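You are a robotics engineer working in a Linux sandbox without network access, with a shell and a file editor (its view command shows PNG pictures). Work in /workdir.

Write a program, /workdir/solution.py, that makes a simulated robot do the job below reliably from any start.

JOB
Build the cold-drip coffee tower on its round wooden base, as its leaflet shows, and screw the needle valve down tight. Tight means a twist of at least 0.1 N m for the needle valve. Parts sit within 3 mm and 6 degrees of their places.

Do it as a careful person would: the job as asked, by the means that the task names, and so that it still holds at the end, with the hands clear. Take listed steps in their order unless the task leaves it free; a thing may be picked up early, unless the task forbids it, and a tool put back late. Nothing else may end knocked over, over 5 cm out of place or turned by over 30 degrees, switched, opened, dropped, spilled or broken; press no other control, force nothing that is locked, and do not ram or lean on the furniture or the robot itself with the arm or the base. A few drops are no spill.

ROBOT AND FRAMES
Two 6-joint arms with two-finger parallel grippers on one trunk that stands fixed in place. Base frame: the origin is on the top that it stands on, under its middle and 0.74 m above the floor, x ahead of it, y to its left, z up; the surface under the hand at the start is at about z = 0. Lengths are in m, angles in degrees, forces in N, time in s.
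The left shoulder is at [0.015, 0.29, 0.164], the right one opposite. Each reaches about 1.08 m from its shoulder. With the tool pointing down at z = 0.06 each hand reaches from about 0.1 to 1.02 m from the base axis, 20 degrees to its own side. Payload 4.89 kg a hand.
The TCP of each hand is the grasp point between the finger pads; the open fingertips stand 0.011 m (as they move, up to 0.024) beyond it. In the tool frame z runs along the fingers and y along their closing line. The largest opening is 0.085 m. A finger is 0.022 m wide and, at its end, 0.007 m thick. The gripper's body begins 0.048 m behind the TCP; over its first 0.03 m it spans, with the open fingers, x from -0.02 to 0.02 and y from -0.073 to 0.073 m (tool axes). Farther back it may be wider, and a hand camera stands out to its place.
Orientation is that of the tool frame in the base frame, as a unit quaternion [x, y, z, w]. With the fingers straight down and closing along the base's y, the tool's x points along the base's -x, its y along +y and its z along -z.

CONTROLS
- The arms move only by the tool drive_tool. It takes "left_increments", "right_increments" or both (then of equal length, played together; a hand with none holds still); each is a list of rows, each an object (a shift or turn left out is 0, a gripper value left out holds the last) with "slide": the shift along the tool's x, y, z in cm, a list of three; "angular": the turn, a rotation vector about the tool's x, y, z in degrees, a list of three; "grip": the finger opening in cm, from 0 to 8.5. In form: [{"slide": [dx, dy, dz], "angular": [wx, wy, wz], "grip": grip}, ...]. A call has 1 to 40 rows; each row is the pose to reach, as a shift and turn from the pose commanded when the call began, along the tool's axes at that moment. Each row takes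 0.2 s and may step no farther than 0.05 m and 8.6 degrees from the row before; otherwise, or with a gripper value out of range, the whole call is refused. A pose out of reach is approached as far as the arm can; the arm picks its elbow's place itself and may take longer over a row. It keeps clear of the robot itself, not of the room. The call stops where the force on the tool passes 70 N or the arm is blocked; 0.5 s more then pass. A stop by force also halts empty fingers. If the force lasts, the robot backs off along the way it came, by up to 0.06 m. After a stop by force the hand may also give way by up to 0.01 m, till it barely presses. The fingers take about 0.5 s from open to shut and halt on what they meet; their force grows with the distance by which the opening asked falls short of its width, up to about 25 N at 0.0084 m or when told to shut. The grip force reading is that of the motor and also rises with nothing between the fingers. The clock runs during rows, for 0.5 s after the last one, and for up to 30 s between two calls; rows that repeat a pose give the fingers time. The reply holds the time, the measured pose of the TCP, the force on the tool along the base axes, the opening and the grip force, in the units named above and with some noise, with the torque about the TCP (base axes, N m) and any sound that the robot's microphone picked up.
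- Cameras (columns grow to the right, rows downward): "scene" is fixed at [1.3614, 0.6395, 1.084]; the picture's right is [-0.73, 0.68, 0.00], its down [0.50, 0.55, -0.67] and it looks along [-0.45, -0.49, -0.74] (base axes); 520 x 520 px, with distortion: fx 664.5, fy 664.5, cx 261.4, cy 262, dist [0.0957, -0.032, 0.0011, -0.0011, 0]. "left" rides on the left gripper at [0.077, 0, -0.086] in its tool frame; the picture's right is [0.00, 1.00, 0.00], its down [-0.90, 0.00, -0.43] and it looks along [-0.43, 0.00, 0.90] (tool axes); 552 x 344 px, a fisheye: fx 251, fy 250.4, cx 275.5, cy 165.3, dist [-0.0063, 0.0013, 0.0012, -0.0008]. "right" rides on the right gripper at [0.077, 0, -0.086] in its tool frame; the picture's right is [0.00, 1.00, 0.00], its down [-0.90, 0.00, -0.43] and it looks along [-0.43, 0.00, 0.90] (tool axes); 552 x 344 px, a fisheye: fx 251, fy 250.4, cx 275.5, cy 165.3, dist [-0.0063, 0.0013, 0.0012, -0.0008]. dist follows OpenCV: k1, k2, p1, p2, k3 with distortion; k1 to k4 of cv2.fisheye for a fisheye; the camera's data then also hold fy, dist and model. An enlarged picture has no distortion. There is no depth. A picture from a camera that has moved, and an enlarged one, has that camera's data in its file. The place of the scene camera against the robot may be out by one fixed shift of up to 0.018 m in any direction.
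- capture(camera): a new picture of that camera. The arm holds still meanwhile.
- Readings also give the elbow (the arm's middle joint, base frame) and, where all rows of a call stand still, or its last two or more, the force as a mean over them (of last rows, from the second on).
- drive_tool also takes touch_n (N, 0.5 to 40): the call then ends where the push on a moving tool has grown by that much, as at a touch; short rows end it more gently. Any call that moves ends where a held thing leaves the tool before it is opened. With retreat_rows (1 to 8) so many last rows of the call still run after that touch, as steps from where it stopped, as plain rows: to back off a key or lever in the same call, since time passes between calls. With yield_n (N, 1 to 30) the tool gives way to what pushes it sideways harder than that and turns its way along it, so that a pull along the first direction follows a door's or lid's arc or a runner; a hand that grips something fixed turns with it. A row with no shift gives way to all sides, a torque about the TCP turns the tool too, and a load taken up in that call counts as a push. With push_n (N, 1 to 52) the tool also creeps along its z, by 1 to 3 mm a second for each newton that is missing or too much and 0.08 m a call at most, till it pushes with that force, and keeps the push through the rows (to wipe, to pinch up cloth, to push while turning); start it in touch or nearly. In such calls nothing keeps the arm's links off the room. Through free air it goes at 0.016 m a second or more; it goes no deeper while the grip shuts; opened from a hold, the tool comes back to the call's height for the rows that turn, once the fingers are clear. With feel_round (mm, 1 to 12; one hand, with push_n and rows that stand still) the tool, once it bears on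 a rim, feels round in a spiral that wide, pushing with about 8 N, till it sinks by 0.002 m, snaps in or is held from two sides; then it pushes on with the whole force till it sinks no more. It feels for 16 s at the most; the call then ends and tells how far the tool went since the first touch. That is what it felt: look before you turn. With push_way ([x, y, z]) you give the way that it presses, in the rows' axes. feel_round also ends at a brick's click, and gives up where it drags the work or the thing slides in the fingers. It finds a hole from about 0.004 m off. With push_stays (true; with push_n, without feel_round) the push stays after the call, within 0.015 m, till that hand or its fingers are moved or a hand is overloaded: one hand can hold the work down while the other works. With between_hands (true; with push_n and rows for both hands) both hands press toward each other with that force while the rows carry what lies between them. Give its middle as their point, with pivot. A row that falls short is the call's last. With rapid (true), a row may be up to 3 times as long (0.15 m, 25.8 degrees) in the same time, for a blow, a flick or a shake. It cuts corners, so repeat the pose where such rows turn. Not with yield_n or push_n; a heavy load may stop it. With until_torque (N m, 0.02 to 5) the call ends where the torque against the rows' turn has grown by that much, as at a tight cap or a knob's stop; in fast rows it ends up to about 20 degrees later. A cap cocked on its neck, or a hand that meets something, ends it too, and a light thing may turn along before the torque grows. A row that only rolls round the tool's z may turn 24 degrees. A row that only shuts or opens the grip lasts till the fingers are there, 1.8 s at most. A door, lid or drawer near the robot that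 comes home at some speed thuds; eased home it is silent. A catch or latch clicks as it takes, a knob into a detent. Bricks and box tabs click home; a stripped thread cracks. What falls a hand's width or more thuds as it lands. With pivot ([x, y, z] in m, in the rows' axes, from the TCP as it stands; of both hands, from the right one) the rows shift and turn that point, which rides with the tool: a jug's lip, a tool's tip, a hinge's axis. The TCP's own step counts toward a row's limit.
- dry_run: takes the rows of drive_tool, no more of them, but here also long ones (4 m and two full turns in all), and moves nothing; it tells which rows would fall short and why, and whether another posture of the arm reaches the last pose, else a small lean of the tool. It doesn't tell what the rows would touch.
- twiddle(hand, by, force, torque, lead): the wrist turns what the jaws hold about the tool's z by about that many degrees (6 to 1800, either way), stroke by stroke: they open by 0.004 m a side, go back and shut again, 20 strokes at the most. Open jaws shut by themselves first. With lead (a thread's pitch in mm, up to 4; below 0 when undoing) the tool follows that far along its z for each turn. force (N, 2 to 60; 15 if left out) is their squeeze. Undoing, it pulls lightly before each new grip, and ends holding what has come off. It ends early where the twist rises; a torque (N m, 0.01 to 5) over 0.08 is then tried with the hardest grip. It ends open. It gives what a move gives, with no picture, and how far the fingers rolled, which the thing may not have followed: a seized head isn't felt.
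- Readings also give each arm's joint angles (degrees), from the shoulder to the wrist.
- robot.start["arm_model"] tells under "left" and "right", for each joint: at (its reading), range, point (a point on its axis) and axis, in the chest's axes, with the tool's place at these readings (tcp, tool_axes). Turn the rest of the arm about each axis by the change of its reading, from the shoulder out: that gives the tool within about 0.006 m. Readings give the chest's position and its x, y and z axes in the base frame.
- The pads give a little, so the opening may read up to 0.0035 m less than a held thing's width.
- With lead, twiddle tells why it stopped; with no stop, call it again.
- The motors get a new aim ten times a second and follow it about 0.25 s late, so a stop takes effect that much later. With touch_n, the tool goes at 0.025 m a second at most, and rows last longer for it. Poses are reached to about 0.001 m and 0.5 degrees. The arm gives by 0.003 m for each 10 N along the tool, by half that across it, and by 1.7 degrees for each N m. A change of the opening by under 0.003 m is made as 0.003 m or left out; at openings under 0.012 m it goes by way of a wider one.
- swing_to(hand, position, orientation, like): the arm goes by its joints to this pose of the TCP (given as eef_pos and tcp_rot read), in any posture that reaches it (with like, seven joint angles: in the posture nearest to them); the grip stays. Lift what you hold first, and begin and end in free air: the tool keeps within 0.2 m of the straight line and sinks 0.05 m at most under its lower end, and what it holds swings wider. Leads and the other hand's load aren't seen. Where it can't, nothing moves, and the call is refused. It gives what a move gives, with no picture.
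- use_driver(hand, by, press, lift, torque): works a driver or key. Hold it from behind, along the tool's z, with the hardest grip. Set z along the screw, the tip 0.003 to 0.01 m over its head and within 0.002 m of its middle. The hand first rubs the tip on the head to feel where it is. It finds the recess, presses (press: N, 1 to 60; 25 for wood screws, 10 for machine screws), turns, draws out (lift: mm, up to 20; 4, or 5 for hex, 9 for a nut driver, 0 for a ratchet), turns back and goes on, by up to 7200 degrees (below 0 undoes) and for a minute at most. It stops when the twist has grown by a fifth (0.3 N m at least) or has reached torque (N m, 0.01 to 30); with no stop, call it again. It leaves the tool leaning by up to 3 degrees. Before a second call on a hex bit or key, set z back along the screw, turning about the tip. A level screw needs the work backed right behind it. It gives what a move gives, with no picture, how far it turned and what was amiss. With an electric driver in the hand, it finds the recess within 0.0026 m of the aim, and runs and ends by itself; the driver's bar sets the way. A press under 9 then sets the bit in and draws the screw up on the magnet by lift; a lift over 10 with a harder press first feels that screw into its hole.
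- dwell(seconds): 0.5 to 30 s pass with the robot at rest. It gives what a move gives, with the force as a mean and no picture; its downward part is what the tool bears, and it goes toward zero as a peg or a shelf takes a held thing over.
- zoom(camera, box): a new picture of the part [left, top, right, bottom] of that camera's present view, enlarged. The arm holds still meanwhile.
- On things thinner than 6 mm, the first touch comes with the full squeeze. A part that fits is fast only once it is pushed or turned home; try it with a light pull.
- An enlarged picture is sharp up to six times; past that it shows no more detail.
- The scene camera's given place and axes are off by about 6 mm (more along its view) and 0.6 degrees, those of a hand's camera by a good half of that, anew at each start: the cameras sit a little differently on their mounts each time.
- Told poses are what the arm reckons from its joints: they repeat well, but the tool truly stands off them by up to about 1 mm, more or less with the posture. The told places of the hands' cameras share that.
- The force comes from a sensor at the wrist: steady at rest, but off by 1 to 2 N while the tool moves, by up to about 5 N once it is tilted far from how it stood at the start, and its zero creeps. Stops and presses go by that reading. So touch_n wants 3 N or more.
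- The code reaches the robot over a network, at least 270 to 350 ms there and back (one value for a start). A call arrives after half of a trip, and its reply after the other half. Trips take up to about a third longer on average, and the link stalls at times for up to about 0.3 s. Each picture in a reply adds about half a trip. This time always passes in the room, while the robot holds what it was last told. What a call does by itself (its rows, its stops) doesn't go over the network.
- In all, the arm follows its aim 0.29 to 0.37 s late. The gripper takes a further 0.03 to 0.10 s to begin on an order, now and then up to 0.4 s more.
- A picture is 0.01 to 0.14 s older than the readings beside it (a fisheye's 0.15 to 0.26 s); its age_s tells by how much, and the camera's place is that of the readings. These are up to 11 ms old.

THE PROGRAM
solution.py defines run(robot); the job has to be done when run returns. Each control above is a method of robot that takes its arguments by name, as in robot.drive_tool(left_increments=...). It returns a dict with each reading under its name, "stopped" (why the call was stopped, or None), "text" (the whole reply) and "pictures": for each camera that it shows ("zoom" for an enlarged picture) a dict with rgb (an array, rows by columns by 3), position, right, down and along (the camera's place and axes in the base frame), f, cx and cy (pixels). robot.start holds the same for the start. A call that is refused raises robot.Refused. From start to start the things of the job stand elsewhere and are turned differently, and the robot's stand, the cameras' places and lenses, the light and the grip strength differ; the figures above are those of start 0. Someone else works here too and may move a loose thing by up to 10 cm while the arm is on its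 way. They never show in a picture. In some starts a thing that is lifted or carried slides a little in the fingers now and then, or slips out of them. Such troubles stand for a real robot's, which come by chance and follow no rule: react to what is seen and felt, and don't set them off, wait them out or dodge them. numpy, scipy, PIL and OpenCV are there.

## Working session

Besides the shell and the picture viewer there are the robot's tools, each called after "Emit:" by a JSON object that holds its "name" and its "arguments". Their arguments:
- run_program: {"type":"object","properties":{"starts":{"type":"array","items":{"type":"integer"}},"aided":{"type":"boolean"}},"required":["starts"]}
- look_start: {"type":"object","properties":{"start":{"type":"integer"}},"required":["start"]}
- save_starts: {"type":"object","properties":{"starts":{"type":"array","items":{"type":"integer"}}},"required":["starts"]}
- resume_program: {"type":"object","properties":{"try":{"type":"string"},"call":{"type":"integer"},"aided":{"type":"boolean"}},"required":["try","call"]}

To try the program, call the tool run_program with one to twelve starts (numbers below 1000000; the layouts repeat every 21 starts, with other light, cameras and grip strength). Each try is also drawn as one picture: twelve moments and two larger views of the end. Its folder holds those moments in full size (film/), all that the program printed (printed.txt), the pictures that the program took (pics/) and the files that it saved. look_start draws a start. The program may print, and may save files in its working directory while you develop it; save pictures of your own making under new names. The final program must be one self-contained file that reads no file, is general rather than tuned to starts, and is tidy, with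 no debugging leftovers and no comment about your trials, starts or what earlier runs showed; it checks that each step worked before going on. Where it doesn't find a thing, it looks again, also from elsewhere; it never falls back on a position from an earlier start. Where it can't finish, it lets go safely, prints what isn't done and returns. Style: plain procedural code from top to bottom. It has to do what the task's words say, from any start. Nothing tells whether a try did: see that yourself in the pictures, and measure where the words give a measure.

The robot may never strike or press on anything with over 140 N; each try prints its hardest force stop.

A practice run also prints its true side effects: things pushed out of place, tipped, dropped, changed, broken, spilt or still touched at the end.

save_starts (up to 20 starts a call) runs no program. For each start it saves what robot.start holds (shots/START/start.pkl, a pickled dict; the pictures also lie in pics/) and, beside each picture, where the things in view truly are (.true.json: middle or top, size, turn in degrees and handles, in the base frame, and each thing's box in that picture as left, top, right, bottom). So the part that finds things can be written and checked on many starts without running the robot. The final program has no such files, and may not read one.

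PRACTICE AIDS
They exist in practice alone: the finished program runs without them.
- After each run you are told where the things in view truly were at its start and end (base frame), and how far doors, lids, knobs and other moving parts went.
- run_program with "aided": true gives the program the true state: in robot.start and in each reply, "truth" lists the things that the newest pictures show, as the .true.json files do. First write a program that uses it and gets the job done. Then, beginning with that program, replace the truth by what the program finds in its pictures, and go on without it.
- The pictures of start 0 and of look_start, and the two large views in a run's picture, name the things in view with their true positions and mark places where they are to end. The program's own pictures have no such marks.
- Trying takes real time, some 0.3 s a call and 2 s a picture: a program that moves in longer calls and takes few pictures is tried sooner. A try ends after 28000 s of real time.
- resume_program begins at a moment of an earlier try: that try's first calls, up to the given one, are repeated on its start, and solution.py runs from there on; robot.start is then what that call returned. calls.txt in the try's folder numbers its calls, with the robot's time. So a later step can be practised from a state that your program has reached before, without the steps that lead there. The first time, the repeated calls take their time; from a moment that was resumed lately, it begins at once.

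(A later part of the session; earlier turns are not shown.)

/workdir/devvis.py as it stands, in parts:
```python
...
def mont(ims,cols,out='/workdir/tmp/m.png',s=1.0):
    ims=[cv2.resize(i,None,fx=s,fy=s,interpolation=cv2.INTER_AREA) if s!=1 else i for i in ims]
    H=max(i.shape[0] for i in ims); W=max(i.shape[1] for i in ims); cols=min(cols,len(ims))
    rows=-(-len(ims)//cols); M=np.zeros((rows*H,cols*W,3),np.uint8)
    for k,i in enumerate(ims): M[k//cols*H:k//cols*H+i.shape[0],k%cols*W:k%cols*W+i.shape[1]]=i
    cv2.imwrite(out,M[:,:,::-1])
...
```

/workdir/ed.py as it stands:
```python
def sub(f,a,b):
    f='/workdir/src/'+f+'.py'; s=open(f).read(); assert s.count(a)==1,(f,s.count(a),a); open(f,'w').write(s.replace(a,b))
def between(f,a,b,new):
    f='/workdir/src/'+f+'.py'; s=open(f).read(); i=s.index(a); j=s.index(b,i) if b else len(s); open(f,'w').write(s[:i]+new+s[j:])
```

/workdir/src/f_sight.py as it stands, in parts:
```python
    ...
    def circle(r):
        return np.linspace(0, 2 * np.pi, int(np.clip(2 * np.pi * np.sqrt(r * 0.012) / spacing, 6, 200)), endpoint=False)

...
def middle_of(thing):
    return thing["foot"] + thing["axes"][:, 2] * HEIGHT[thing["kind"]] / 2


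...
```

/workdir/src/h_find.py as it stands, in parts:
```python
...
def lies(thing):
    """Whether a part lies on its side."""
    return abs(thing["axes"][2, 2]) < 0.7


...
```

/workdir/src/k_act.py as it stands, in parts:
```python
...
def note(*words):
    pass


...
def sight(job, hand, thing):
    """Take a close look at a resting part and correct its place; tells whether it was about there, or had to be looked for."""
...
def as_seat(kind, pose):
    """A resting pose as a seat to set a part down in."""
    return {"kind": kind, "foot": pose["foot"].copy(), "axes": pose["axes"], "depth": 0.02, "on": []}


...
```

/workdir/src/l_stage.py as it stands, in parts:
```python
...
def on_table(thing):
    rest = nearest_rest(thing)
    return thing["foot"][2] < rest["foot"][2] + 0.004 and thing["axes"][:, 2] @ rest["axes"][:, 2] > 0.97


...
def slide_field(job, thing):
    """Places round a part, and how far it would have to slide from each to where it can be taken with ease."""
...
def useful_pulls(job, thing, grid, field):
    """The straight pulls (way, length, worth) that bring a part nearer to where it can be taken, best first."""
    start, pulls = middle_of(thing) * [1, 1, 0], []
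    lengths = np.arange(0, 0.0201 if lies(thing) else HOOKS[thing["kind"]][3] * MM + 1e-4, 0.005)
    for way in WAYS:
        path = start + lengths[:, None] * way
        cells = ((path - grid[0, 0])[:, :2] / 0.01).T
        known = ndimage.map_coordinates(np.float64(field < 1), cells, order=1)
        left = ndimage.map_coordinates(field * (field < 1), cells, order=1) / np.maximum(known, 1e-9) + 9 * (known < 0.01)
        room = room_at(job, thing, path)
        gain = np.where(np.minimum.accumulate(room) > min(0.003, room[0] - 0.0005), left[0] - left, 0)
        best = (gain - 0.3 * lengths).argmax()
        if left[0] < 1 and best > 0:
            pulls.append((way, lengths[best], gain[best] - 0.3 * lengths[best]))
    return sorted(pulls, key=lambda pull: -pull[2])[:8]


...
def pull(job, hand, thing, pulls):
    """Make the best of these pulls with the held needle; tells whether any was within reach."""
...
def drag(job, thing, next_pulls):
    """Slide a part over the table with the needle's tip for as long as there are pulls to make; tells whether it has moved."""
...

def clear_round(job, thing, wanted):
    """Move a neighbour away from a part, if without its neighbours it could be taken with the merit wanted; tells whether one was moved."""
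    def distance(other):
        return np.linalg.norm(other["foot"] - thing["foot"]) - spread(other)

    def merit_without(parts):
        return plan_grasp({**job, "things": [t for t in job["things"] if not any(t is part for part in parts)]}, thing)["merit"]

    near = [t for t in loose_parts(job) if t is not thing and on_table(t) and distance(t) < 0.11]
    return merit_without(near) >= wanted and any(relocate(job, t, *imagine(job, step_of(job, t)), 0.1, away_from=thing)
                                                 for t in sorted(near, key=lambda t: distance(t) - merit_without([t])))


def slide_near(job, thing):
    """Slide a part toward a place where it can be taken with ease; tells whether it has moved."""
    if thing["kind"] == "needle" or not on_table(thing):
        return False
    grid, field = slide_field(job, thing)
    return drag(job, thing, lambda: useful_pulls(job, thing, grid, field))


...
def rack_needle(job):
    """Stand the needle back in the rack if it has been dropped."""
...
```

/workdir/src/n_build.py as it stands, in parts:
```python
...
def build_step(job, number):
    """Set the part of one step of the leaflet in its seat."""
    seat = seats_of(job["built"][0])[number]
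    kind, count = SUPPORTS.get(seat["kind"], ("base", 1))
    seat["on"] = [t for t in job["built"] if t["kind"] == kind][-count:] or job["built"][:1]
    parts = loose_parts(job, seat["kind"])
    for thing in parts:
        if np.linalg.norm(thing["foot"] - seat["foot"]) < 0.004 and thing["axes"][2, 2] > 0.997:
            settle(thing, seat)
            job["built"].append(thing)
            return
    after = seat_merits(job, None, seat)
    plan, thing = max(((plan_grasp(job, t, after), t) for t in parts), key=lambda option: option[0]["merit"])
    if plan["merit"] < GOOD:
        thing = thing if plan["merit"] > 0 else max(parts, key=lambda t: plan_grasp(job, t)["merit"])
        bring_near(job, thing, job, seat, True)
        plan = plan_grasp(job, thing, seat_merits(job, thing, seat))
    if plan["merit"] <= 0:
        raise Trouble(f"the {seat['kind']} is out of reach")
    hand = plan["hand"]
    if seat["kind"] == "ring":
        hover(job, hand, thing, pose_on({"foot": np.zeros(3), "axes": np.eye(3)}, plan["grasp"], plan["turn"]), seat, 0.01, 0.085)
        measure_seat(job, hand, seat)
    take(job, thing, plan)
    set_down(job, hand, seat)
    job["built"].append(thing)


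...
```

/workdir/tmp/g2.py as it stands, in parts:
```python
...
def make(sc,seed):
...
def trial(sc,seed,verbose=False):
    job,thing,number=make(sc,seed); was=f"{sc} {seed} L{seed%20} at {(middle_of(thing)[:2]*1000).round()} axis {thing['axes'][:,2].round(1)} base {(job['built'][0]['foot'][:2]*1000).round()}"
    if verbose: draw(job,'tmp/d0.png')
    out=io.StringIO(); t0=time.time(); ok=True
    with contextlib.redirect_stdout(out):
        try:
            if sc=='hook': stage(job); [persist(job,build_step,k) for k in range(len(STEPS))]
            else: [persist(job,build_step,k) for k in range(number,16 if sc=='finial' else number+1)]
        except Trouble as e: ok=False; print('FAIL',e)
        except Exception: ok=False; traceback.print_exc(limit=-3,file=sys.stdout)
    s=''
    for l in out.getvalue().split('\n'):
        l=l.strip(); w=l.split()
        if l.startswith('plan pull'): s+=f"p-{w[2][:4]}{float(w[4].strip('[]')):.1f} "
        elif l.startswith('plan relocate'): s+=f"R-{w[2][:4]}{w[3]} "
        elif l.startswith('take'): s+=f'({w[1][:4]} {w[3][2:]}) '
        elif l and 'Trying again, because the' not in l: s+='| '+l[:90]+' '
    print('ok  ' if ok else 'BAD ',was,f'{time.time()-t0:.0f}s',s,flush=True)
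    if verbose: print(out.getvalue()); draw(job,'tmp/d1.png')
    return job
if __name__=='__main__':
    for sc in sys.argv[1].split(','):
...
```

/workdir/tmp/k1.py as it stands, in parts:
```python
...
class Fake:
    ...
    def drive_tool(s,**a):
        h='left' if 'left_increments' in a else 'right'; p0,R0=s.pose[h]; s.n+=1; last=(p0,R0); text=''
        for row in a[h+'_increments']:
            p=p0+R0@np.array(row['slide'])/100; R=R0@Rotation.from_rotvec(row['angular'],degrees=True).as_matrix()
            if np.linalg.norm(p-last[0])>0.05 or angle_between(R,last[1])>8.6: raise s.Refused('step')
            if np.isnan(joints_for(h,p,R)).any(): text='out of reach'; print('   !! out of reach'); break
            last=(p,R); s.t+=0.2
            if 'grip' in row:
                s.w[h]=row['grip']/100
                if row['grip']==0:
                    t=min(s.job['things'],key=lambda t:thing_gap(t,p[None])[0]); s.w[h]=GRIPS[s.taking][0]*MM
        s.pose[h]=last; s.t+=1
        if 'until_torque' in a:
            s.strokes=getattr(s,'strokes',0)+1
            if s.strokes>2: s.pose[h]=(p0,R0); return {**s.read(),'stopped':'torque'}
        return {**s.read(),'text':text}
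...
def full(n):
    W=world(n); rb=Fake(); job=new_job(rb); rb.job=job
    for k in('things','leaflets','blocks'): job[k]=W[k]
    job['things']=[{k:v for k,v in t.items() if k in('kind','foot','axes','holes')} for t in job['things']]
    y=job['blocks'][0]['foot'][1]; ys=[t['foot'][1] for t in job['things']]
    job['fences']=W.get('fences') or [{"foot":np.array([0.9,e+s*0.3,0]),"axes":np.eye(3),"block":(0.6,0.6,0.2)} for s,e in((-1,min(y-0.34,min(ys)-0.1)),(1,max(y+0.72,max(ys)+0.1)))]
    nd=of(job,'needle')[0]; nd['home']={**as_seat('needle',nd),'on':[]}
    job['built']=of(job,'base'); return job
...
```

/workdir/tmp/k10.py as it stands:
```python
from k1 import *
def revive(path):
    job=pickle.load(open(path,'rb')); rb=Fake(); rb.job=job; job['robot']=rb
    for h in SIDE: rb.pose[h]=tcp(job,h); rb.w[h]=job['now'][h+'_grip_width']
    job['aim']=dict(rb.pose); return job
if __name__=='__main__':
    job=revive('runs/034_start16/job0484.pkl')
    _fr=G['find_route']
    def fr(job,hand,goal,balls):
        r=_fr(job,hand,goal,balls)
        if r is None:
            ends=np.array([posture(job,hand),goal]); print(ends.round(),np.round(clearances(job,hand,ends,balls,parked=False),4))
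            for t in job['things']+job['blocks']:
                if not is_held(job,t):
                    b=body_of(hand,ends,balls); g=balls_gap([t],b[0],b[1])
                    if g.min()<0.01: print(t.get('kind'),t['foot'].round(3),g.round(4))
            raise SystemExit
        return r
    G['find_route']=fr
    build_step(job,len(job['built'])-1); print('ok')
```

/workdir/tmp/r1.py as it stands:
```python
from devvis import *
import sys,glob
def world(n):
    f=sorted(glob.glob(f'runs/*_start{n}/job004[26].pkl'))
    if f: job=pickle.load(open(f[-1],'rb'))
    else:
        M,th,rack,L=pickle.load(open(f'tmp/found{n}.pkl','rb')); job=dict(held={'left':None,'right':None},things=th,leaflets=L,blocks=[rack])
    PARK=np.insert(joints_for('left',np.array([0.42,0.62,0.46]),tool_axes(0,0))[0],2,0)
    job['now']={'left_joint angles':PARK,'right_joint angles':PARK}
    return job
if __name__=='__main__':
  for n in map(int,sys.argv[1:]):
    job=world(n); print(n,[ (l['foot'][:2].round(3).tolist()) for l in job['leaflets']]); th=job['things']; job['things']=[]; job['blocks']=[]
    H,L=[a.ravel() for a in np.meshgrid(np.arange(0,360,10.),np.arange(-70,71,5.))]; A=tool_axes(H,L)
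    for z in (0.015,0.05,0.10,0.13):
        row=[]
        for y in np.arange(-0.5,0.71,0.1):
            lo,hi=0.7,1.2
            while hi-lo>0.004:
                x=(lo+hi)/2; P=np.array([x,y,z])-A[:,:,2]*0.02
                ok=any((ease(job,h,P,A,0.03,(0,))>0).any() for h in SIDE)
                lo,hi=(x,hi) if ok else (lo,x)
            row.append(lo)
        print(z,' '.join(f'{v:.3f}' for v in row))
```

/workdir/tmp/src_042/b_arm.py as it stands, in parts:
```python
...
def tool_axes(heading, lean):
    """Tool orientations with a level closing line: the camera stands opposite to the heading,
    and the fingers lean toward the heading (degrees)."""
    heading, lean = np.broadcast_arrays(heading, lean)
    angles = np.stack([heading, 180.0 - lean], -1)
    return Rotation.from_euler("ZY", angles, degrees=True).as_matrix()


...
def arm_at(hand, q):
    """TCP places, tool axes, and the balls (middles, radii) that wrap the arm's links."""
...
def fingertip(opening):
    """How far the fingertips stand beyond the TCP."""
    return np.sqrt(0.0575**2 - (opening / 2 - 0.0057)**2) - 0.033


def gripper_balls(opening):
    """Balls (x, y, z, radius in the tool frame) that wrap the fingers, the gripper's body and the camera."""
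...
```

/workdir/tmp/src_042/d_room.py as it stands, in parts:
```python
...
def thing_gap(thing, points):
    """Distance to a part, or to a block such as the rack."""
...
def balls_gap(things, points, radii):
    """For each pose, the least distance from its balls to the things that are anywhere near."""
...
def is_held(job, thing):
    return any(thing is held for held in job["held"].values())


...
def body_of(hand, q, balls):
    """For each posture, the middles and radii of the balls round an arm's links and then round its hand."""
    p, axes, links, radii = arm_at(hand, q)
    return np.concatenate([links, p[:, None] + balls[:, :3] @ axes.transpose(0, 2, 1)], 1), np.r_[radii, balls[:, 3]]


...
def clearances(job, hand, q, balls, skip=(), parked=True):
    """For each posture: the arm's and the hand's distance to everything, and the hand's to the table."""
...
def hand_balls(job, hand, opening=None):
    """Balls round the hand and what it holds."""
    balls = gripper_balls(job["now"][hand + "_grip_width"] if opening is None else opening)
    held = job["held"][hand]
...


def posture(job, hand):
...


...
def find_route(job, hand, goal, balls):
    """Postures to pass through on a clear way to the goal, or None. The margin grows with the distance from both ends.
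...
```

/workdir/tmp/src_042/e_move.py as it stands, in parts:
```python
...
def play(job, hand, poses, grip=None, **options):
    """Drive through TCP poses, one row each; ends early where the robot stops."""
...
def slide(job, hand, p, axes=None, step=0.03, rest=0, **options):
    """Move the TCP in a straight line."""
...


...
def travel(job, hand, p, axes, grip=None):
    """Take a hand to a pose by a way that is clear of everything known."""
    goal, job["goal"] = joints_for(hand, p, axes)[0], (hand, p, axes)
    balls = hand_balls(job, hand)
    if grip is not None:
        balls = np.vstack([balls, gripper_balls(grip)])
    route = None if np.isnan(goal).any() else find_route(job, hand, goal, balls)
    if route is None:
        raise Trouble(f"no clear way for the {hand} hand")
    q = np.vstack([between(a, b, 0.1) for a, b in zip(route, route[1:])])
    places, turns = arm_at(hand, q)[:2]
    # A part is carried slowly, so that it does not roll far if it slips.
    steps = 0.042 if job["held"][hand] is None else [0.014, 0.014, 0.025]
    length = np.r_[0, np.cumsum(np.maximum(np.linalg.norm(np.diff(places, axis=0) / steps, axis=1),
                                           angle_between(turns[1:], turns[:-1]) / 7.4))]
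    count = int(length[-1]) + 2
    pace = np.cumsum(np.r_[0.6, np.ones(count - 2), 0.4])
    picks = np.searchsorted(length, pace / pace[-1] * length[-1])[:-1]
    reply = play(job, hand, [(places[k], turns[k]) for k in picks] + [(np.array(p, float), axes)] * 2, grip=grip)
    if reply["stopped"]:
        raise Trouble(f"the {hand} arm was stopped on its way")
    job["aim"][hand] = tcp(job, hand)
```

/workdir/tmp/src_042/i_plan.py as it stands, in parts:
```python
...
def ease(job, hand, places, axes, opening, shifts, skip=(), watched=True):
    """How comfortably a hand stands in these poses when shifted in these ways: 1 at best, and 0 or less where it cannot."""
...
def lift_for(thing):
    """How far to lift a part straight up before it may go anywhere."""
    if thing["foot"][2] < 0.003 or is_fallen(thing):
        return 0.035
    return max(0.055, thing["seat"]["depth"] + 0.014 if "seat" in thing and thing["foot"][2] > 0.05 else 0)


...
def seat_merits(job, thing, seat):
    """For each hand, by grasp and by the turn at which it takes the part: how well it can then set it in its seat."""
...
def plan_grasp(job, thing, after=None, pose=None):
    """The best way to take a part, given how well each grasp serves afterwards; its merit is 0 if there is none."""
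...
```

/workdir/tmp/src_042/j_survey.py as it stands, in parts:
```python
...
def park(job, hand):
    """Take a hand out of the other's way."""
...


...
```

```bash
cd /workdir && cat > tmp/g3.py <<'E'
from g2 import *
for sc in sys.argv[1].split(','):
  for seed in map(int,sys.argv[2:]):
    job,thing,number=make(sc,seed); rack=job['blocks'][0]
    m=lambda j:round(plan_grasp(j,thing)['merit'],2)
    head=thing['foot']+thing['axes'][:,2]*0.083
    print(sc,seed,(middle_of(thing)[:2]*1000).round(),thing['axes'][:2,2].round(1),'any',m(job),'no rack',m({**job,'blocks':[]}),'no tower',m({**job,'things':[thing]}),'none',m({**job,'things':[thing],'blocks':[]}),'head-rack',round(float(thing_gap(rack,head[None])[0]),3),'head-base',round(float(thing_gap(job['built'][0],head[None])[0]),3))
E
./py tmp/g3.py needle 0 1 5 6 7 8 9 10 11 15 16 18 19 21 22 23 24 26 28 29 2 4; sed -n '/def gripper_balls/,/^def /p;/def fingertip/,/^def /p' src/b_arm.py
```

```text
needle 0 [ 719. -110.] [1. 0.] any 0.0 no rack 0.0 no tower 0.06 none 0.73 head-rack 0.021 head-base 0.021
needle 1 [840. 132.] [ 0.9 -0.3] any 0.0 no rack 0.0 no tower 0.65 none 0.65 head-rack 0.07 head-base 0.016
needle 5 [744. -61.] [-0.2  1. ] any 0.0 no rack 0.0 no tower 0.75 none 0.75 head-rack 0.104 head-base 0.021
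needle 6 [ 818. -208.] [-0.7  0.7] any 0.0 no rack 0.68 no tower 0.14 none 0.7 head-rack 0.028 head-base 0.066
needle 7 [744. -79.] [ 0.4 -0.9] any 0.0 no rack 0.62 no tower 0.0 none 0.73 head-rack 0.014 head-base 0.042
needle 8 [784.  86.] [-0.  1.] any 0.0 no rack 0.0 no tower 0.82 none 0.82 head-rack 0.067 head-base 0.022
needle 9 [887. 198.] [ 0.2 -1. ] any 0.0 no rack 0.0 no tower 0.7 none 0.7 head-rack 0.141 head-base 0.056
needle 10 [765. 138.] [ 0.8 -0.6] any 0.0 no rack 0.0 no tower 0.72 none 0.72 head-rack 0.06 head-base 0.016
needle 11 [ 749. -112.] [-1.   0.2] any 0.0 no rack 0.66 no tower 0.0 none 0.66 head-rack 0.016 head-base 0.154
needle 15 [691. 203.] [0.5 0.9] any 0.0 no rack 0.0 no tower 0.45 none 0.45 head-rack 0.116 head-base 0.015
needle 16 [808.  77.] [ 0.3 -0.9] any 0.0 no rack 0.0 no tower 0.0 none 0.71 head-rack 0.024 head-base 0.036
needle 18 [780.  54.] [0.9 0.5] any 0.0 no rack 0.0 no tower 0.73 none 0.73 head-rack 0.049 head-base 0.019
needle 19 [768.  49.] [-1.  -0.2] any 0.0 no rack 0.0 no tower 0.0 none 0.63 head-rack 0.018 head-base 0.075
needle 21 [903.  91.] [0.8 0.5] any 0.0 no rack 0.0 no tower 0.25 none 0.25 head-rack 0.126 head-base 0.041
needle 22 [ 718. -104.] [-1.  -0.1] any 0.0 no rack 0.0 no tower 0.0 none 0.63 head-rack 0.022 head-base 0.078
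needle 23 [702. -40.] [0.2 1. ] any 0.0 no rack 0.0 no tower 0.82 none 0.82 head-rack 0.138 head-base 0.035
needle 24 [745. -25.] [-0.4  0.9] any 0.0 no rack 0.0 no tower 0.73 none 0.73 head-rack 0.088 head-base 0.024
needle 26 [ 673. -105.] [-0.2 -1. ] any 0.0 no rack 0.0 no tower 0.0 none 0.0 head-rack 0.027 head-base 0.086
needle 28 [848. 261.] [1.  0.1] any 0.0 no rack 0.0 no tower 0.69 none 0.69 head-rack 0.242 head-base 0.02
needle 29 [837.  57.] [ 0.4 -0.9] any 0.0 no rack 0.0 no tower 0.67 none 0.67 head-rack 0.047 head-base 0.099
needle 2 [ 763. -131.] [-0.8  0.6] any 0.01 no rack 0.12 no tower 0.02 none 0.7 head-rack 0.019 head-base 0.045
needle 4 [700.  -6.] [-0.6 -0.8] any 0.01 no rack 0.01 no tower 0.59 none 0.59 head-rack 0.043 head-base 0.076
def fingertip(opening):
    """How far the fingertips stand beyond the TCP."""
    return np.sqrt(0.0575**2 - (opening / 2 - 0.0057)**2) - 0.033


def gripper_balls(opening):
def gripper_balls(opening):
    """Balls (x, y, z, radius in the tool frame) that wrap the fingers, the gripper's body and the camera."""
    y, tip = opening / 2, fingertip(opening)
    swing = np.arctan2(0.037, 0.044) - np.arcsin((y - 0.0057) / 0.0575)
    knuckle = np.array([0.0306 + 0.0317 * np.cos(swing - 0.119), -0.0835 + 0.0317 * np.sin(swing - 0.119)])
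    side = [(x, y + 0.004, tip - d, 0.004) for x in (-0.007, 0, 0.007) for d in (0.004, 0.012, 0.02, 0.028, 0.036)]
    side += [(x, y + d, tip, 0) for x in (-0.011, 0.011) for d in (0, 0.007)]
    for x in (-1, 1):
        side += [(0.002 * x, y + 0.008, tip - 0.022, 0.006), (0.004 * x, y + 0.011, tip - 0.034, 0.008)]
        for t in (0, 0.5, 1):
            side.append((0.012 * x, (1 - t) * (y + 0.0075) + t * 0.0132, (1 - t) * (tip - 0.0445) - t * 0.0775, 0.008))
        for t in (0, 0.33, 0.67, 1):
            side.append((0.004 * x, *((1 - t) * np.array([y + 0.0255, tip - 0.051]) + t * knuckle), 0.011))
    side += [(0, 0.016, -0.069, 0.021), (0, 0.035, -0.085, 0.018), (0.083, 0.009, -0.1, 0.024)]
    side = np.array(side)
    body = [(0, 0, -0.097, 0.037), (0, 0, -0.12, 0.039), (0.055, 0, -0.115, 0.02)]
    body += [(-0.05, 0, z, 0.02) for z in (-0.069, -0.085, -0.1)]
    return np.vstack([side, side * [1, -1, 1, 1], body])
```

```bash
cd /workdir && cat > tmp/g4.py <<'E'
from g2 import *
_fr=G['find_route']
def fr(job,hand,goal,balls):
    r=_fr(job,hand,goal,balls)
    if r is None:
        ends=np.array([posture(job,hand),goal]); print(hand,job['held'][hand] is not None,ends.round(),arm_at(hand,ends)[0].round(3),np.round(clearances(job,hand,ends,balls,parked=False),4),file=sys.stderr)
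        for t in job['things']+job['blocks']+job['fences']+job['leaflets']:
            if not is_held(job,t):
                b=body_of(hand,ends,balls); g=balls_gap([t],b[0],b[1])
                if g.min()<0.01: print(t.get('kind'),t['foot'].round(3),g.round(4),file=sys.stderr)
        raise SystemExit
    return r
G['find_route']=fr
trial(sys.argv[1],int(sys.argv[2]))
E
./py tmp/g4.py needle 12; ./py tmp/g4.py vessel 1; ./py tmp/g4.py vessel 9; grep -c "no clear" tmp/g2a.txt tmp/g2b.txt; awk '{for(i=1;i<=NF;i++) if($i ~ /^[0-9]+s$/ && $i+0>40) print}' tmp/g2a.txt | cut -c1-300
```

```text
tmp/g2a.txt:0
tmp/g2b.txt:9
ok   finial 0 L0 at [ 816. -204.] axis [ 0.  0. -1.] base [797. -26.] 91s R-fini0.05 (fini 0.15) R-fini0.53 (fini 0.18) 
ok   finial 6 L6 at [ 933. -114.] axis [ 0.  0. -1.] base [800. -33.] 131s p-fini1.0 p-fini1.0 p-fini1.0 p-fini1.0 p-fini1.0 R-fini0.03 (fini 0.19) R-fini0.15 (fini 0.20) R-fini0.45 
ok   finial 19 L19 at [899.  41.] axis [-0.4  0.9  0. ] base [866. 125.] 42s R-fini0.4 (fini 0.15) p-fini0.4 p-fini0.7 p-fini0.7 p-fini0.7 p-fini0.7 p-fini0.5 p-fini0.3 p-fini0.1 p-fini-0.0 p-fini0.5 p-fini0.1 p-fini0.5 p-fini0.6 p-fini0.8 R-fini0.48 
ok   finial 23 L3 at [ 791. -181.] axis [ 0.  0. -1.] base [819. -10.] 87s R-fini0.05 (fini 0.15) R-fini0.59 (fini 0.20) left False [[-48. -11.  83.  72.  90. -48.]
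 [ 28.  51.  58. 108.  90.  20.]] [[ 0.42   0.62   0.46 ]
 [ 0.697 -0.076  0.064]] [[ 0.339   0.021 ]
 [ 0.995  -0.0106]
 [ 0.4362  0.0402]]
leaflet [ 0.596 -0.301  0.   ] [ 1.     -0.0056]
left False [[-48. -11.  83.  72.  90. -48.]
 [-14.  59.  44. 111.  85. 148.]] [[0.42  0.62  0.46 ]
 [0.952 0.475 0.075]] [[ 0.339   0.0471]
 [ 0.995  -0.0035]
 [ 0.4359  0.0498]]
vessel [0.887 0.496 0.03 ] [ 1.     -0.0035]
left False [[ 25.  56.  37.  88. 109. 106.]
 [ -4.  53.  53. 100.  69.  99.]] [[0.783 0.024 0.144]
 [0.868 0.26  0.076]] [[ 0.0587  0.0457]
 [ 0.0237 -0.0053]
 [ 0.1182  0.0471]]
ring [0.761 0.189 0.115] [0.0627 0.005 ]
vessel [0.852 0.324 0.03 ] [ 0.1967 -0.0053]
```

```bash
cd /workdir && cat > tmp/p4.py <<'E'
import sys; sys.path.insert(0,'/workdir')
from ed import *
sub('e_move','''    balls = hand_balls(job, hand)
    if grip is not None:
        balls = np.vstack([balls, gripper_balls(grip)])
    route = None if np.isnan(goal).any() else find_route(job, hand, goal, balls)
''','''    route = None if np.isnan(goal).any() else find_route(job, hand, goal, hand_balls(job, hand, grip))
''')
sub('e_move','''    reply = play(job, hand, [(places[k], turns[k]) for k in picks] + [(np.array(p, float), axes)] * 2, grip=grip)
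''','''    wait = [job["aim"][hand]] * (3 if grip is not None and abs(grip - job["now"][hand + "_grip_width"]) > 0.01 else 0)
    reply = play(job, hand, wait + [(places[k], turns[k]) for k in picks] + [(np.array(p, float), axes)] * 2, grip=grip)
''')
sub('i_plan','''        return 0.035
''','''        return 0.05 if lies(thing) and thing["kind"] in GLASS else 0.035
''')
sub('k_act','''"depth": 0.02, "on": []}''','''"depth": 0.036 if lies(pose) and kind in GLASS else 0.02, "on": []}''')
sub('l_stage','''def clear_round(job, thing, wanted):''','''def shove(job, thing, pulls):
    """Make the best of these pulls as a push with the shut fingertips, where a part is pinched; tells whether it has moved."""
    width, covered = np.array(GRIPS[thing["kind"]][:2]) * MM
    was, radius = thing["foot"].copy(), width / 2 if lies(thing) else RADIUS[thing["kind"]]
    headings, leans, gaps, heights = (a.ravel() for a in np.meshgrid(np.arange(0, 360, 15.0), np.arange(-45, 46, 15.0),
                                                                     [0.006, 0.012, 0.018], [0.004, 0.6 * min(2 * radius, 0.022)]))
    axes, balls, best = tool_axes(headings, leans), gripper_balls(0), (0.0,)
    places = (was + (covered + 0.005) * thing["axes"][:, 2] - fingertip(0) * axes[:, :, 2]) * [1, 1, 0]
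    places[:, 2] = heights - (balls[:, :3] @ axes[:, 2].T - balls[:, 3:]).min(0)
    for way, length, worth in pulls:
        starts, stroke = places - (radius + gaps)[:, None] * way, (length + 0.004) * way
        for hand in SIDE:
            merits = np.minimum(ease(job, hand, starts, axes, 0, np.outer([0, 0.012, 0.035], UP)),
                                ease(job, hand, starts, axes, 0, [stroke, stroke + 0.035 * UP], [thing])).clip(-1, 0.5) * worth * (1 - 20 * (gaps + heights))
            best = max(best, (merits.max(), hand, starts[merits.argmax()], axes[merits.argmax()], stroke), key=lambda option: option[0])
    if best[0] <= 0:
        return False
    _, hand, start, axes, stroke = best
    note("plan", "shove", thing["kind"], hand, best[0] / pulls[0][2], stroke * 1000, axes[:, 2])
    park(job, OTHER[hand])
    travel(job, hand, start + 0.035 * UP, axes, grip=0)
    if sight(job, hand, thing):
        start = start + thing["foot"] - was
        slide(job, hand, start + 0.035 * UP, rest=1)
        if not slide(job, hand, start, step=0.004, touch_n=4)["stopped"]:
            slide(job, hand, start + stroke, step=0.003, touch_n=6)
            thing["foot"] = thing["foot"] + 0.8 * (tcp(job, hand)[0] - start) * [1, 1, 0]
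        slide(job, hand, job["aim"][hand][0] - 0.15 * stroke + 0.035 * UP, step=0.006)
        sight(job, hand, thing)
    return np.linalg.norm(thing["foot"] - was) > 0.002


def clear_round(job, thing, wanted):''')
sub('l_stage','''    if thing["kind"] == "needle" or not on_table(thing):
        return False
    grid, field = slide_field(job, thing)
    return drag(job, thing, lambda: useful_pulls(job, thing, grid, field))
''','''    if not on_table(thing):
        return False
    grid, field = slide_field(job, thing)
    if thing["kind"] != "needle" and drag(job, thing, lambda: useful_pulls(job, thing, grid, field)[:8]):
        return True
    return middle_of(thing)[2] < 0.012 and shove(job, thing, useful_pulls(job, thing, grid, field))
''')
sub('l_stage','''key=lambda pull: -pull[2])[:8]''','''key=lambda pull: -pull[2])''')
sub('n_build','''    after = seat_merits(job, None, seat)
''','''    after = seat_merits(job, None, seat)
    if seat["kind"] == "needle" and plan_grasp(job, parts[0], after)["merit"] < GOOD:
        rack_needle(job)
''')
E
python3 tmp/p4.py; sed -i "s/        elif l.startswith('take'): s+=/        elif l.startswith('plan shove'): s+=f'S-{w[2][:4]}{w[4]} '\n&/" tmp/g2.py
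(./py tmp/g2.py needle 0 15 > tmp/g2a.txt 2>&1 &) ; timeout 500 ./py tmp/g2.py needle 15 30 > tmp/g2b.txt 2>&1; cat tmp/g2a.txt tmp/g2b.txt | sed 's/ base \[[^]]*\]//' | cut -c1-200
```

```text
BAD  needle 0 L0 at [ 719. -110.] axis [1.  0.  0.1] 2s S-need0.31 | Traceback (most recent call last): | File "/workdir/src/e_move.py", line 41, in play | reply = ask(job, "drive_tool", **{hand + "_i
BAD  needle 1 L1 at [840. 132.] axis [ 0.9 -0.3  0.1] 19s | FAIL the needle is out of reach 
ok   needle 2 L2 at [ 763. -131.] axis [-0.8  0.6  0.1] 79s R-need0.03 (need 0.01) R-need0.42 
ok   needle 3 L3 at [ 765. -148.] axis [-0.4  0.9  0.1] 10s R-need0.58 
BAD  needle 4 L4 at [700.  -6.] axis [-0.6 -0.8  0.1] 1s S-need0.31 | Traceback (most recent call last): | File "/workdir/src/e_move.py", line 41, in play | reply = ask(job, "drive_tool", **{hand + "_
BAD  needle 5 L5 at [744. -61.] axis [-0.2  1.   0.1] 33s | FAIL the needle is out of reach 
BAD  needle 6 L6 at [ 818. -208.] axis [-0.7  0.7  0.1] 12s | FAIL the needle is out of reach 
BAD  needle 7 L7 at [744. -79.] axis [ 0.4 -0.9  0.1] 2s S-need0.24 | Traceback (most recent call last): | File "/workdir/src/e_move.py", line 41, in play | reply = ask(job, "drive_tool", **{hand + "_
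BAD  needle 8 L8 at [784.  86.] axis [-0.   1.   0.1] 1s S-need0.01 | Traceback (most recent call last): | File "/workdir/src/e_move.py", line 41, in play | reply = ask(job, "drive_tool", **{hand + "_
BAD  needle 9 L9 at [887. 198.] axis [ 0.2 -1.   0.1] 2s S-need0.08 | Traceback (most recent call last): | File "/workdir/src/e_move.py", line 41, in play | reply = ask(job, "drive_tool", **{hand + "_
BAD  needle 10 L10 at [765. 138.] axis [ 0.8 -0.6  0.1] 2s S-need0.03 | Traceback (most recent call last): | File "/workdir/src/e_move.py", line 41, in play | reply = ask(job, "drive_tool", **{hand + 
BAD  needle 11 L11 at [ 749. -112.] axis [-1.   0.2  0.1] 2s S-need0.01 | Traceback (most recent call last): | File "/workdir/src/e_move.py", line 41, in play | reply = ask(job, "drive_tool", **{hand 
ok   needle 12 L12 at [745. -83.] axis [-1.   0.1  0.1] 12s R-need0.4 
ok   needle 13 L13 at [662.  59.] axis [-0.1  1.   0.1] 0s 
ok   needle 14 L14 at [777. -61.] axis [ 0.6 -0.8  0.1] 1s 
BAD  needle 15 L15 at [691. 203.] axis [0.5 0.9 0.1] 12s | FAIL the needle is out of reach 
BAD  needle 16 L16 at [808.  77.] axis [ 0.3 -0.9  0.1] 24s | FAIL the needle is out of reach 
ok   needle 17 L17 at [ 798. -147.] axis [0.9 0.5 0.1] 12s R-need0.62 (need 0.21) 
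BAD  needle 18 L18 at [780.  54.] axis [0.9 0.5 0.1] 27s | FAIL the needle is out of reach 
BAD  needle 19 L19 at [768.  49.] axis [-1.  -0.2  0.1] 24s | FAIL the needle is out of reach 
ok   needle 20 L0 at [ 767. -104.] axis [ 0.8 -0.6  0.1] 0s 
BAD  needle 21 L1 at [903.  91.] axis [0.8 0.5 0.1] 9s | FAIL the needle is out of reach 
BAD  needle 22 L2 at [ 718. -104.] axis [-1.  -0.1  0.1] 30s | FAIL the needle is out of reach 
BAD  needle 23 L3 at [702. -40.] axis [0.2 1.  0.1] 2s S-need0.06 | Traceback (most recent call last): | File "/workdir/src/e_move.py", line 41, in play | reply = ask(job, "drive_tool", **{hand + "_in
BAD  needle 24 L4 at [745. -25.] axis [-0.4  0.9  0.1] 36s | FAIL the needle is out of reach 
ok   needle 25 L5 at [ 786. -104.] axis [ 0.9 -0.4  0.1] 1s 
BAD  needle 26 L6 at [ 673. -105.] axis [-0.2 -1.   0.1] 11s | FAIL the needle is out of reach 
ok   needle 27 L7 at [ 827. -164.] axis [ 0.8 -0.6  0.1] 1s 
BAD  needle 28 L8 at [848. 261.] axis [1.  0.1 0.1] 2s S-need0.15 | Traceback (most recent call last): | File "/workdir/src/e_move.py", line 41, in play | reply = ask(job, "drive_tool", **{hand + "_in
BAD  needle 29 L9 at [837.  57.] axis [ 0.4 -0.9  0.1] 1s S-need0.03 | Traceback (most recent call last): | File "/workdir/src/e_move.py", line 41, in play | reply = ask(job, "drive_tool", **{hand + "
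```

```bash
cd /workdir && sed -i "s/if row\['grip'\]==0:/if row['grip']==0 and len(a[h+'_increments'])==1:/" tmp/k1.py && cat > tmp/g5.py <<'E'
from g2 import *
def crop(job,thing,label):
    S=900; c=middle_of(thing); im=np.full((260,260,3),255,np.uint8); P=lambda p:(int(130-(p[1]-c[1])*S),int(130-(p[0]-c[0])*S))
    for l in job['leaflets']:
        q=np.array([[0.149,-.21,0],[0.149,.21,0],[-0.046,.21,0],[-0.046,-.21,0],[0,-.21,0],[0,.21,0]])@l['axes'].T+l['foot']
        cv2.polylines(im,[np.array([P(p) for p in q[:4]])],True,(120,120,120)); cv2.line(im,P(q[4]),P(q[5]),(255,0,0),2)
    for b in job['blocks']+job['fences']:
        q=np.array([[1,1,0],[1,-1,0],[-1,-1,0],[-1,1,0]])*np.array(b['block'])/2@b['axes'].T+b['foot']; cv2.polylines(im,[np.array([P(p) for p in q])],True,(200,120,0))
    for t in job['things']:
        if lies(t):
            pr=np.array(PROFILES[t['kind']])*MM; a=t['axes'][:,2]; s=np.cross(UP,a)
            for k in(1,-1): cv2.polylines(im,[np.array([P(t['foot']+z*a+k*r*s) for r,z in pr])],True,(255,0,0))
        elif t['foot'][2]<0.015: cv2.circle(im,P(middle_of(t)),int(RADIUS[t['kind']]*S),(0,0,200))
    cv2.putText(im,label,(2,14),0,0.5,(0,0,0)); cv2.rectangle(im,(0,0),(259,259),(0,0,0)); return im
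if __name__=='__main__':
    mont([crop(*make(sys.argv[1],int(s))[:2],s) for s in sys.argv[2:]],5)
E
./py tmp/g5.py needle 0 1 5 6 7 8 9 10 11 15 16 18 19 21 22 23 24 26 28 29
```

```text
(no output)
```

View /workdir/tmp/m.png

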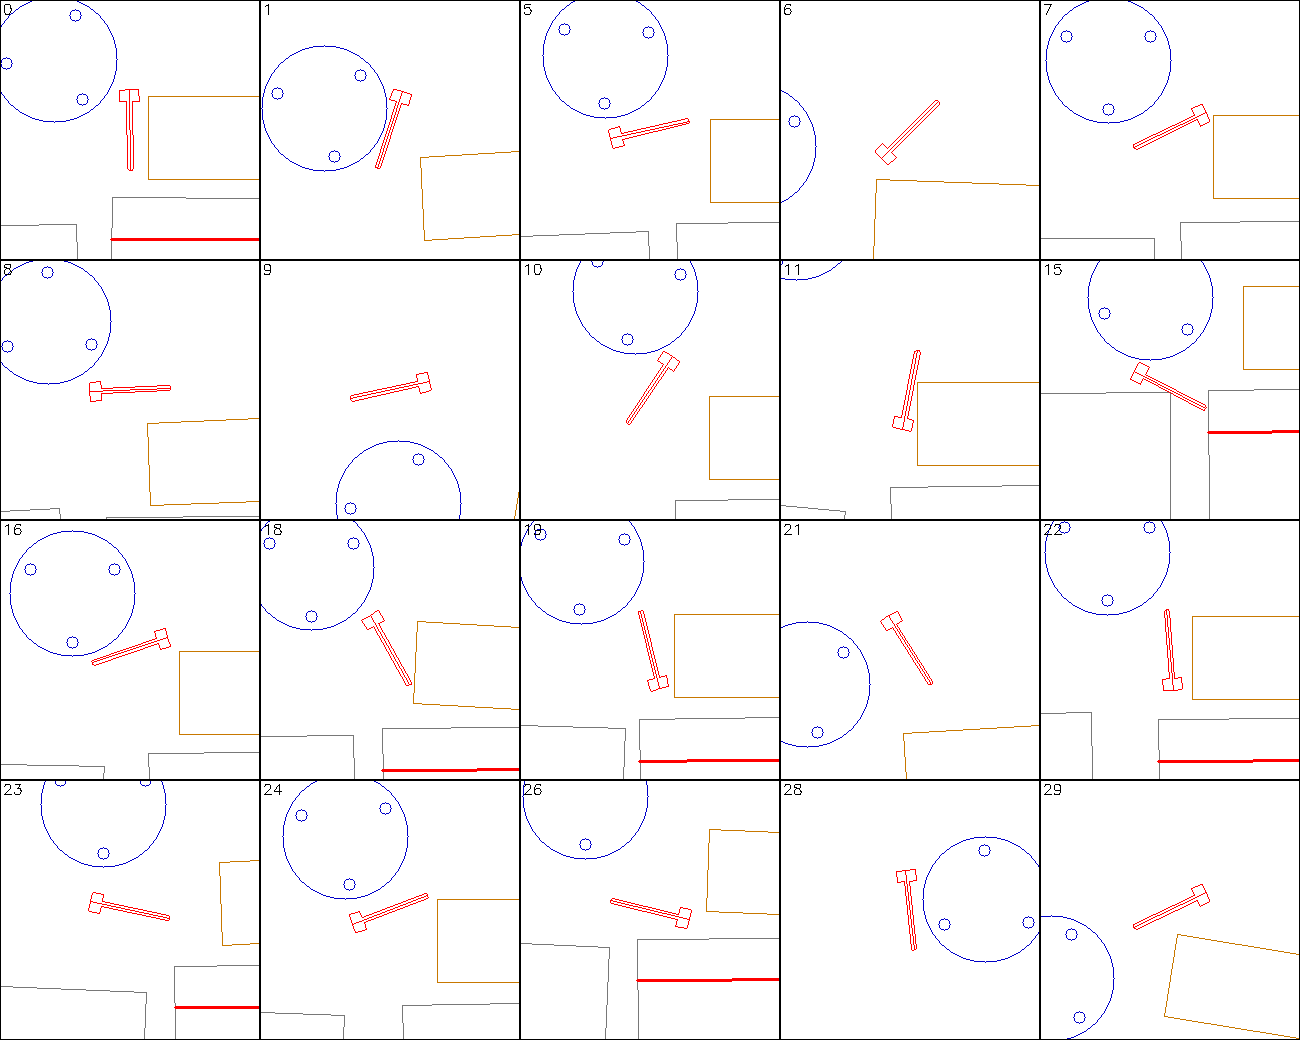

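```bash
cd /workdir && cat > tmp/g3.py <<'E'
from g2 import *
def try_pinch(job,thing,z,yaws,opening,tipz):
    a=thing['axes'][:,2]; h0=np.degrees(np.arctan2(a[1],a[0]))
    H,L=(x.ravel() for x in np.meshgrid(h0+np.array(yaws,float),np.arange(-55,56,5.)))
    axes=tool_axes(H,L); pt=thing['foot']+z*a; balls=gripper_balls(opening)
    side=np.clip(L/45,-1,1)*0.007
    places=(pt-(fingertip(opening)-0.004)*axes[:,:,2]-side[:,None]*axes[:,:,0])*[1,1,0]
    fb=balls[balls[:,2]>-0.03]
    places[:,2]=tipz-(fb[:,:3]@axes[:,2].T-fb[:,3:]).min(0)
    return max(ease(job,h,places,axes,opening,[0*UP,0.035*UP],[thing]).max() for h in SIDE)
for seed in map(int,sys.argv[1:]):
    job,thing,number=make('needle',seed)
    print(seed,'side %.2f'%try_pinch(job,thing,0.083,[0,180],0.029,0.004),'yaw15 %.2f'%try_pinch(job,thing,0.083,[-15,15,165,195],0.031,0.004),'faces %.2f'%try_pinch(job,thing,0.083,[90,270],0.02,0.0145),'any %.2f'%try_pinch(job,thing,0.083,range(0,360,15),0.032,0.008),'shaft',[round(float(try_pinch(job,thing,z,[0,180],0.014,0.002)),2) for z in(0.015,0.04,0.06)],'shaft yaw',[round(float(try_pinch(job,thing,z,[-20,20,160,200],0.022,0.002)),2) for z in(0.015,0.04,0.06)])
E
./py tmp/g3.py 0 1 5 6 7 8 9 10 11 15 16 18 19 21 22 23 24 26 28 29 2 4; sed -n '/def tool_axes/,/^def /p' src/b_arm.py
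```

```text
0 side -0.40 yaw15 -0.40 faces -0.40 any -0.15 shaft [-0.4, -0.4, -0.4] shaft yaw [-0.4, -0.4, -0.4]
1 side -0.40 yaw15 -0.40 faces -0.40 any -0.40 shaft [-0.4, -0.4, -0.4] shaft yaw [-0.4, -0.4, -0.4]
5 side -0.18 yaw15 -0.32 faces -0.40 any -0.23 shaft [-0.14, -0.31, -0.4] shaft yaw [0.58, -0.01, -0.1]
6 side 0.76 yaw15 1.00 faces 0.85 any 1.00 shaft [1.0, 1.0, 1.0] shaft yaw [1.0, 1.0, 1.0]
7 side -0.40 yaw15 -0.27 faces -0.40 any -0.13 shaft [-0.04, 0.06, 0.4] shaft yaw [-0.05, -0.02, 0.04]
8 side -0.40 yaw15 -0.15 faces -0.40 any -0.17 shaft [0.09, 0.05, -0.03] shaft yaw [0.17, 0.12, -0.13]
9 side -0.20 yaw15 0.55 faces -0.40 any 0.65 shaft [1.0, 0.85, 0.68] shaft yaw [1.0, 1.0, 0.44]
10 side -0.40 yaw15 -0.40 faces -0.40 any -0.40 shaft [0.91, 0.85, 0.39] shaft yaw [1.0, 1.0, 0.46]
11 side -0.40 yaw15 -0.40 faces 0.75 any 0.25 shaft [1.0, -0.4, -0.4] shaft yaw [1.0, -0.4, -0.4]
15 side -0.40 yaw15 -0.40 faces -0.40 any -0.40 shaft [-0.4, -0.4, -0.4] shaft yaw [-0.4, -0.4, -0.4]
16 side -0.40 yaw15 -0.40 faces -0.40 any -0.13 shaft [-0.4, -0.4, -0.4] shaft yaw [-0.4, -0.4, -0.4]
18 side -0.40 yaw15 -0.40 faces -0.40 any -0.40 shaft [-0.4, -0.4, -0.4] shaft yaw [-0.4, -0.4, -0.4]
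19 side -0.40 yaw15 -0.40 faces -0.40 any -0.08 shaft [-0.4, -0.4, -0.4] shaft yaw [-0.4, -0.4, -0.4]
21 side -0.40 yaw15 -0.40 faces -0.40 any -0.40 shaft [-0.4, -0.4, -0.4] shaft yaw [-0.4, -0.4, -0.4]
22 side -0.40 yaw15 -0.40 faces -0.40 any 0.31 shaft [-0.4, -0.4, -0.4] shaft yaw [-0.07, -0.07, -0.26]
23 side -0.04 yaw15 0.09 faces -0.40 any 0.66 shaft [0.39, 0.1, 0.17] shaft yaw [0.16, -0.15, -0.05]
24 side -0.01 yaw15 -0.20 faces -0.40 any -0.10 shaft [0.24, -0.01, -0.16] shaft yaw [-0.14, -0.13, -0.17]
26 side -0.40 yaw15 -0.40 faces 0.64 any 0.29 shaft [0.02, -0.4, -0.28] shaft yaw [-0.09, -0.4, -0.4]
28 side -0.40 yaw15 -0.40 faces 1.00 any 1.00 shaft [-0.16, -0.4, -0.4] shaft yaw [-0.4, -0.4, -0.4]
29 side -0.40 yaw15 -0.40 faces -0.03 any -0.10 shaft [-0.4, -0.4, -0.4] shaft yaw [-0.4, -0.4, -0.4]
2 side -0.40 yaw15 -0.40 faces -0.40 any 0.01 shaft [0.97, -0.4, -0.4] shaft yaw [1.0, -0.4, -0.4]
4 side -0.40 yaw15 0.53 faces 0.86 any 0.80 shaft [-0.4, -0.4, -0.4] shaft yaw [-0.14, 0.45, 0.56]
def tool_axes(heading, lean):
    """Tool orientations with a level closing line: the camera stands opposite to the heading,
    and the fingers lean toward the heading (degrees)."""
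    heading, lean = np.broadcast_arrays(heading, lean)
    angles = np.stack([heading, 180.0 - lean], -1)
    return Rotation.from_euler("ZY", angles, degrees=True).as_matrix()


def joints_for(hand, p, axes):
```

```bash
cd /workdir && grep -n "left the tool" runs/04[024]*/log.txt runs/03[56]*/log.txt | sed 's/log.txt:[0-9]*: *//; s/F=.*w=/w=/; s/runs.//' | cut -c1-130; head -c 1500 runs/044_start22/calls.txt; sed -n '396,406p' runs/044_start22/calls.txt | cut -c1-200
```

```text
040_start17/304 drive r  z=246.2 w=0.0 g=29 stopped in row 3 (right hand): the held thing left the tool; the commanded pose is now
1 1.8 s drive_tool
2 4.0 s drive_tool
3 6.8 s drive_tool
4 11.3 s drive_tool
5 11.7 s zoom
6 12.2 s zoom
7 12.7 s zoom
8 13.2 s zoom
9 17.9 s drive_tool
10 18.2 s zoom
11 18.7 s zoom
12 19.3 s zoom
13 19.8 s zoom
14 25.5 s drive_tool
15 25.8 s zoom
16 26.3 s zoom
17 26.8 s zoom
18 27.4 s zoom
19 33.1 s drive_tool
20 33.4 s zoom
21 36.6 s drive_tool
22 36.9 s zoom
23 40.0 s drive_tool
24 40.4 s zoom
25 42.9 s drive_tool
26 47.9 s drive_tool
27 48.2 s zoom
28 48.8 s zoom
29 49.3 s zoom
30 49.8 s zoom
31 54.5 s drive_tool
32 54.8 s zoom
33 55.3 s zoom
34 55.8 s zoom
35 56.4 s zoom
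36 62.1 s drive_tool
37 62.4 s zoom
38 63.0 s zoom
39 63.5 s zoom
40 64.0 s zoom
41 69.7 s drive_tool
42 70.1 s zoom
43 73.2 s drive_tool
44 73.6 s zoom
45 76.7 s drive_tool
46 77.0 s zoom
47 112.0 s drive_tool
48 112.3 s zoom
49 119.0 s drive_tool
50 119.3 s zoom
51 124.0 s drive_tool
52 124.4 s zoom
53 130.3 s drive_tool
54 154.1 s drive_tool
55 154.4 s zoom
56 155.9 s drive_tool
57 158.0 s drive_tool
58 159.4 s drive_tool
59 160.9 s drive_tool
60 167.6 s drive_tool
61 167.9 s zoom
62 169.5 s drive_tool
63 170.8 s drive_tool
64 175.4 s drive_tool
65 176.8 s drive_tool
66 178.3 s drive_tool
67 178.6 s zoom
68 189.1 s drive_tool
69 189.4 s zoom
70 191.0 s drive_tool
71 193.1 s drive_tool
72 194.5 s drive_tool
73 196.0 s drive_tool
74 205.2 s drive_tool
75 208.0 s drive_tool
76 208.3 s zoom
77 209.8 s drive_tool
78 211.1 s drive_tool
79 215.7 s drive_tool
80 217.0 s drive_tool
81 218.6 s drive_tool
82 2396 898.5 s drive_tool
397 899.9 s drive_tool
398 901.4 s drive_tool
399 901.7 s zoom
400 908.4 s drive_tool
401 908.7 s zoom
402 910.3 s drive_tool
403 912.4 s drive_tool
404 913.8 s drive_tool
405 915.4 s drive_tool
406 918.8 s drive_tool
```

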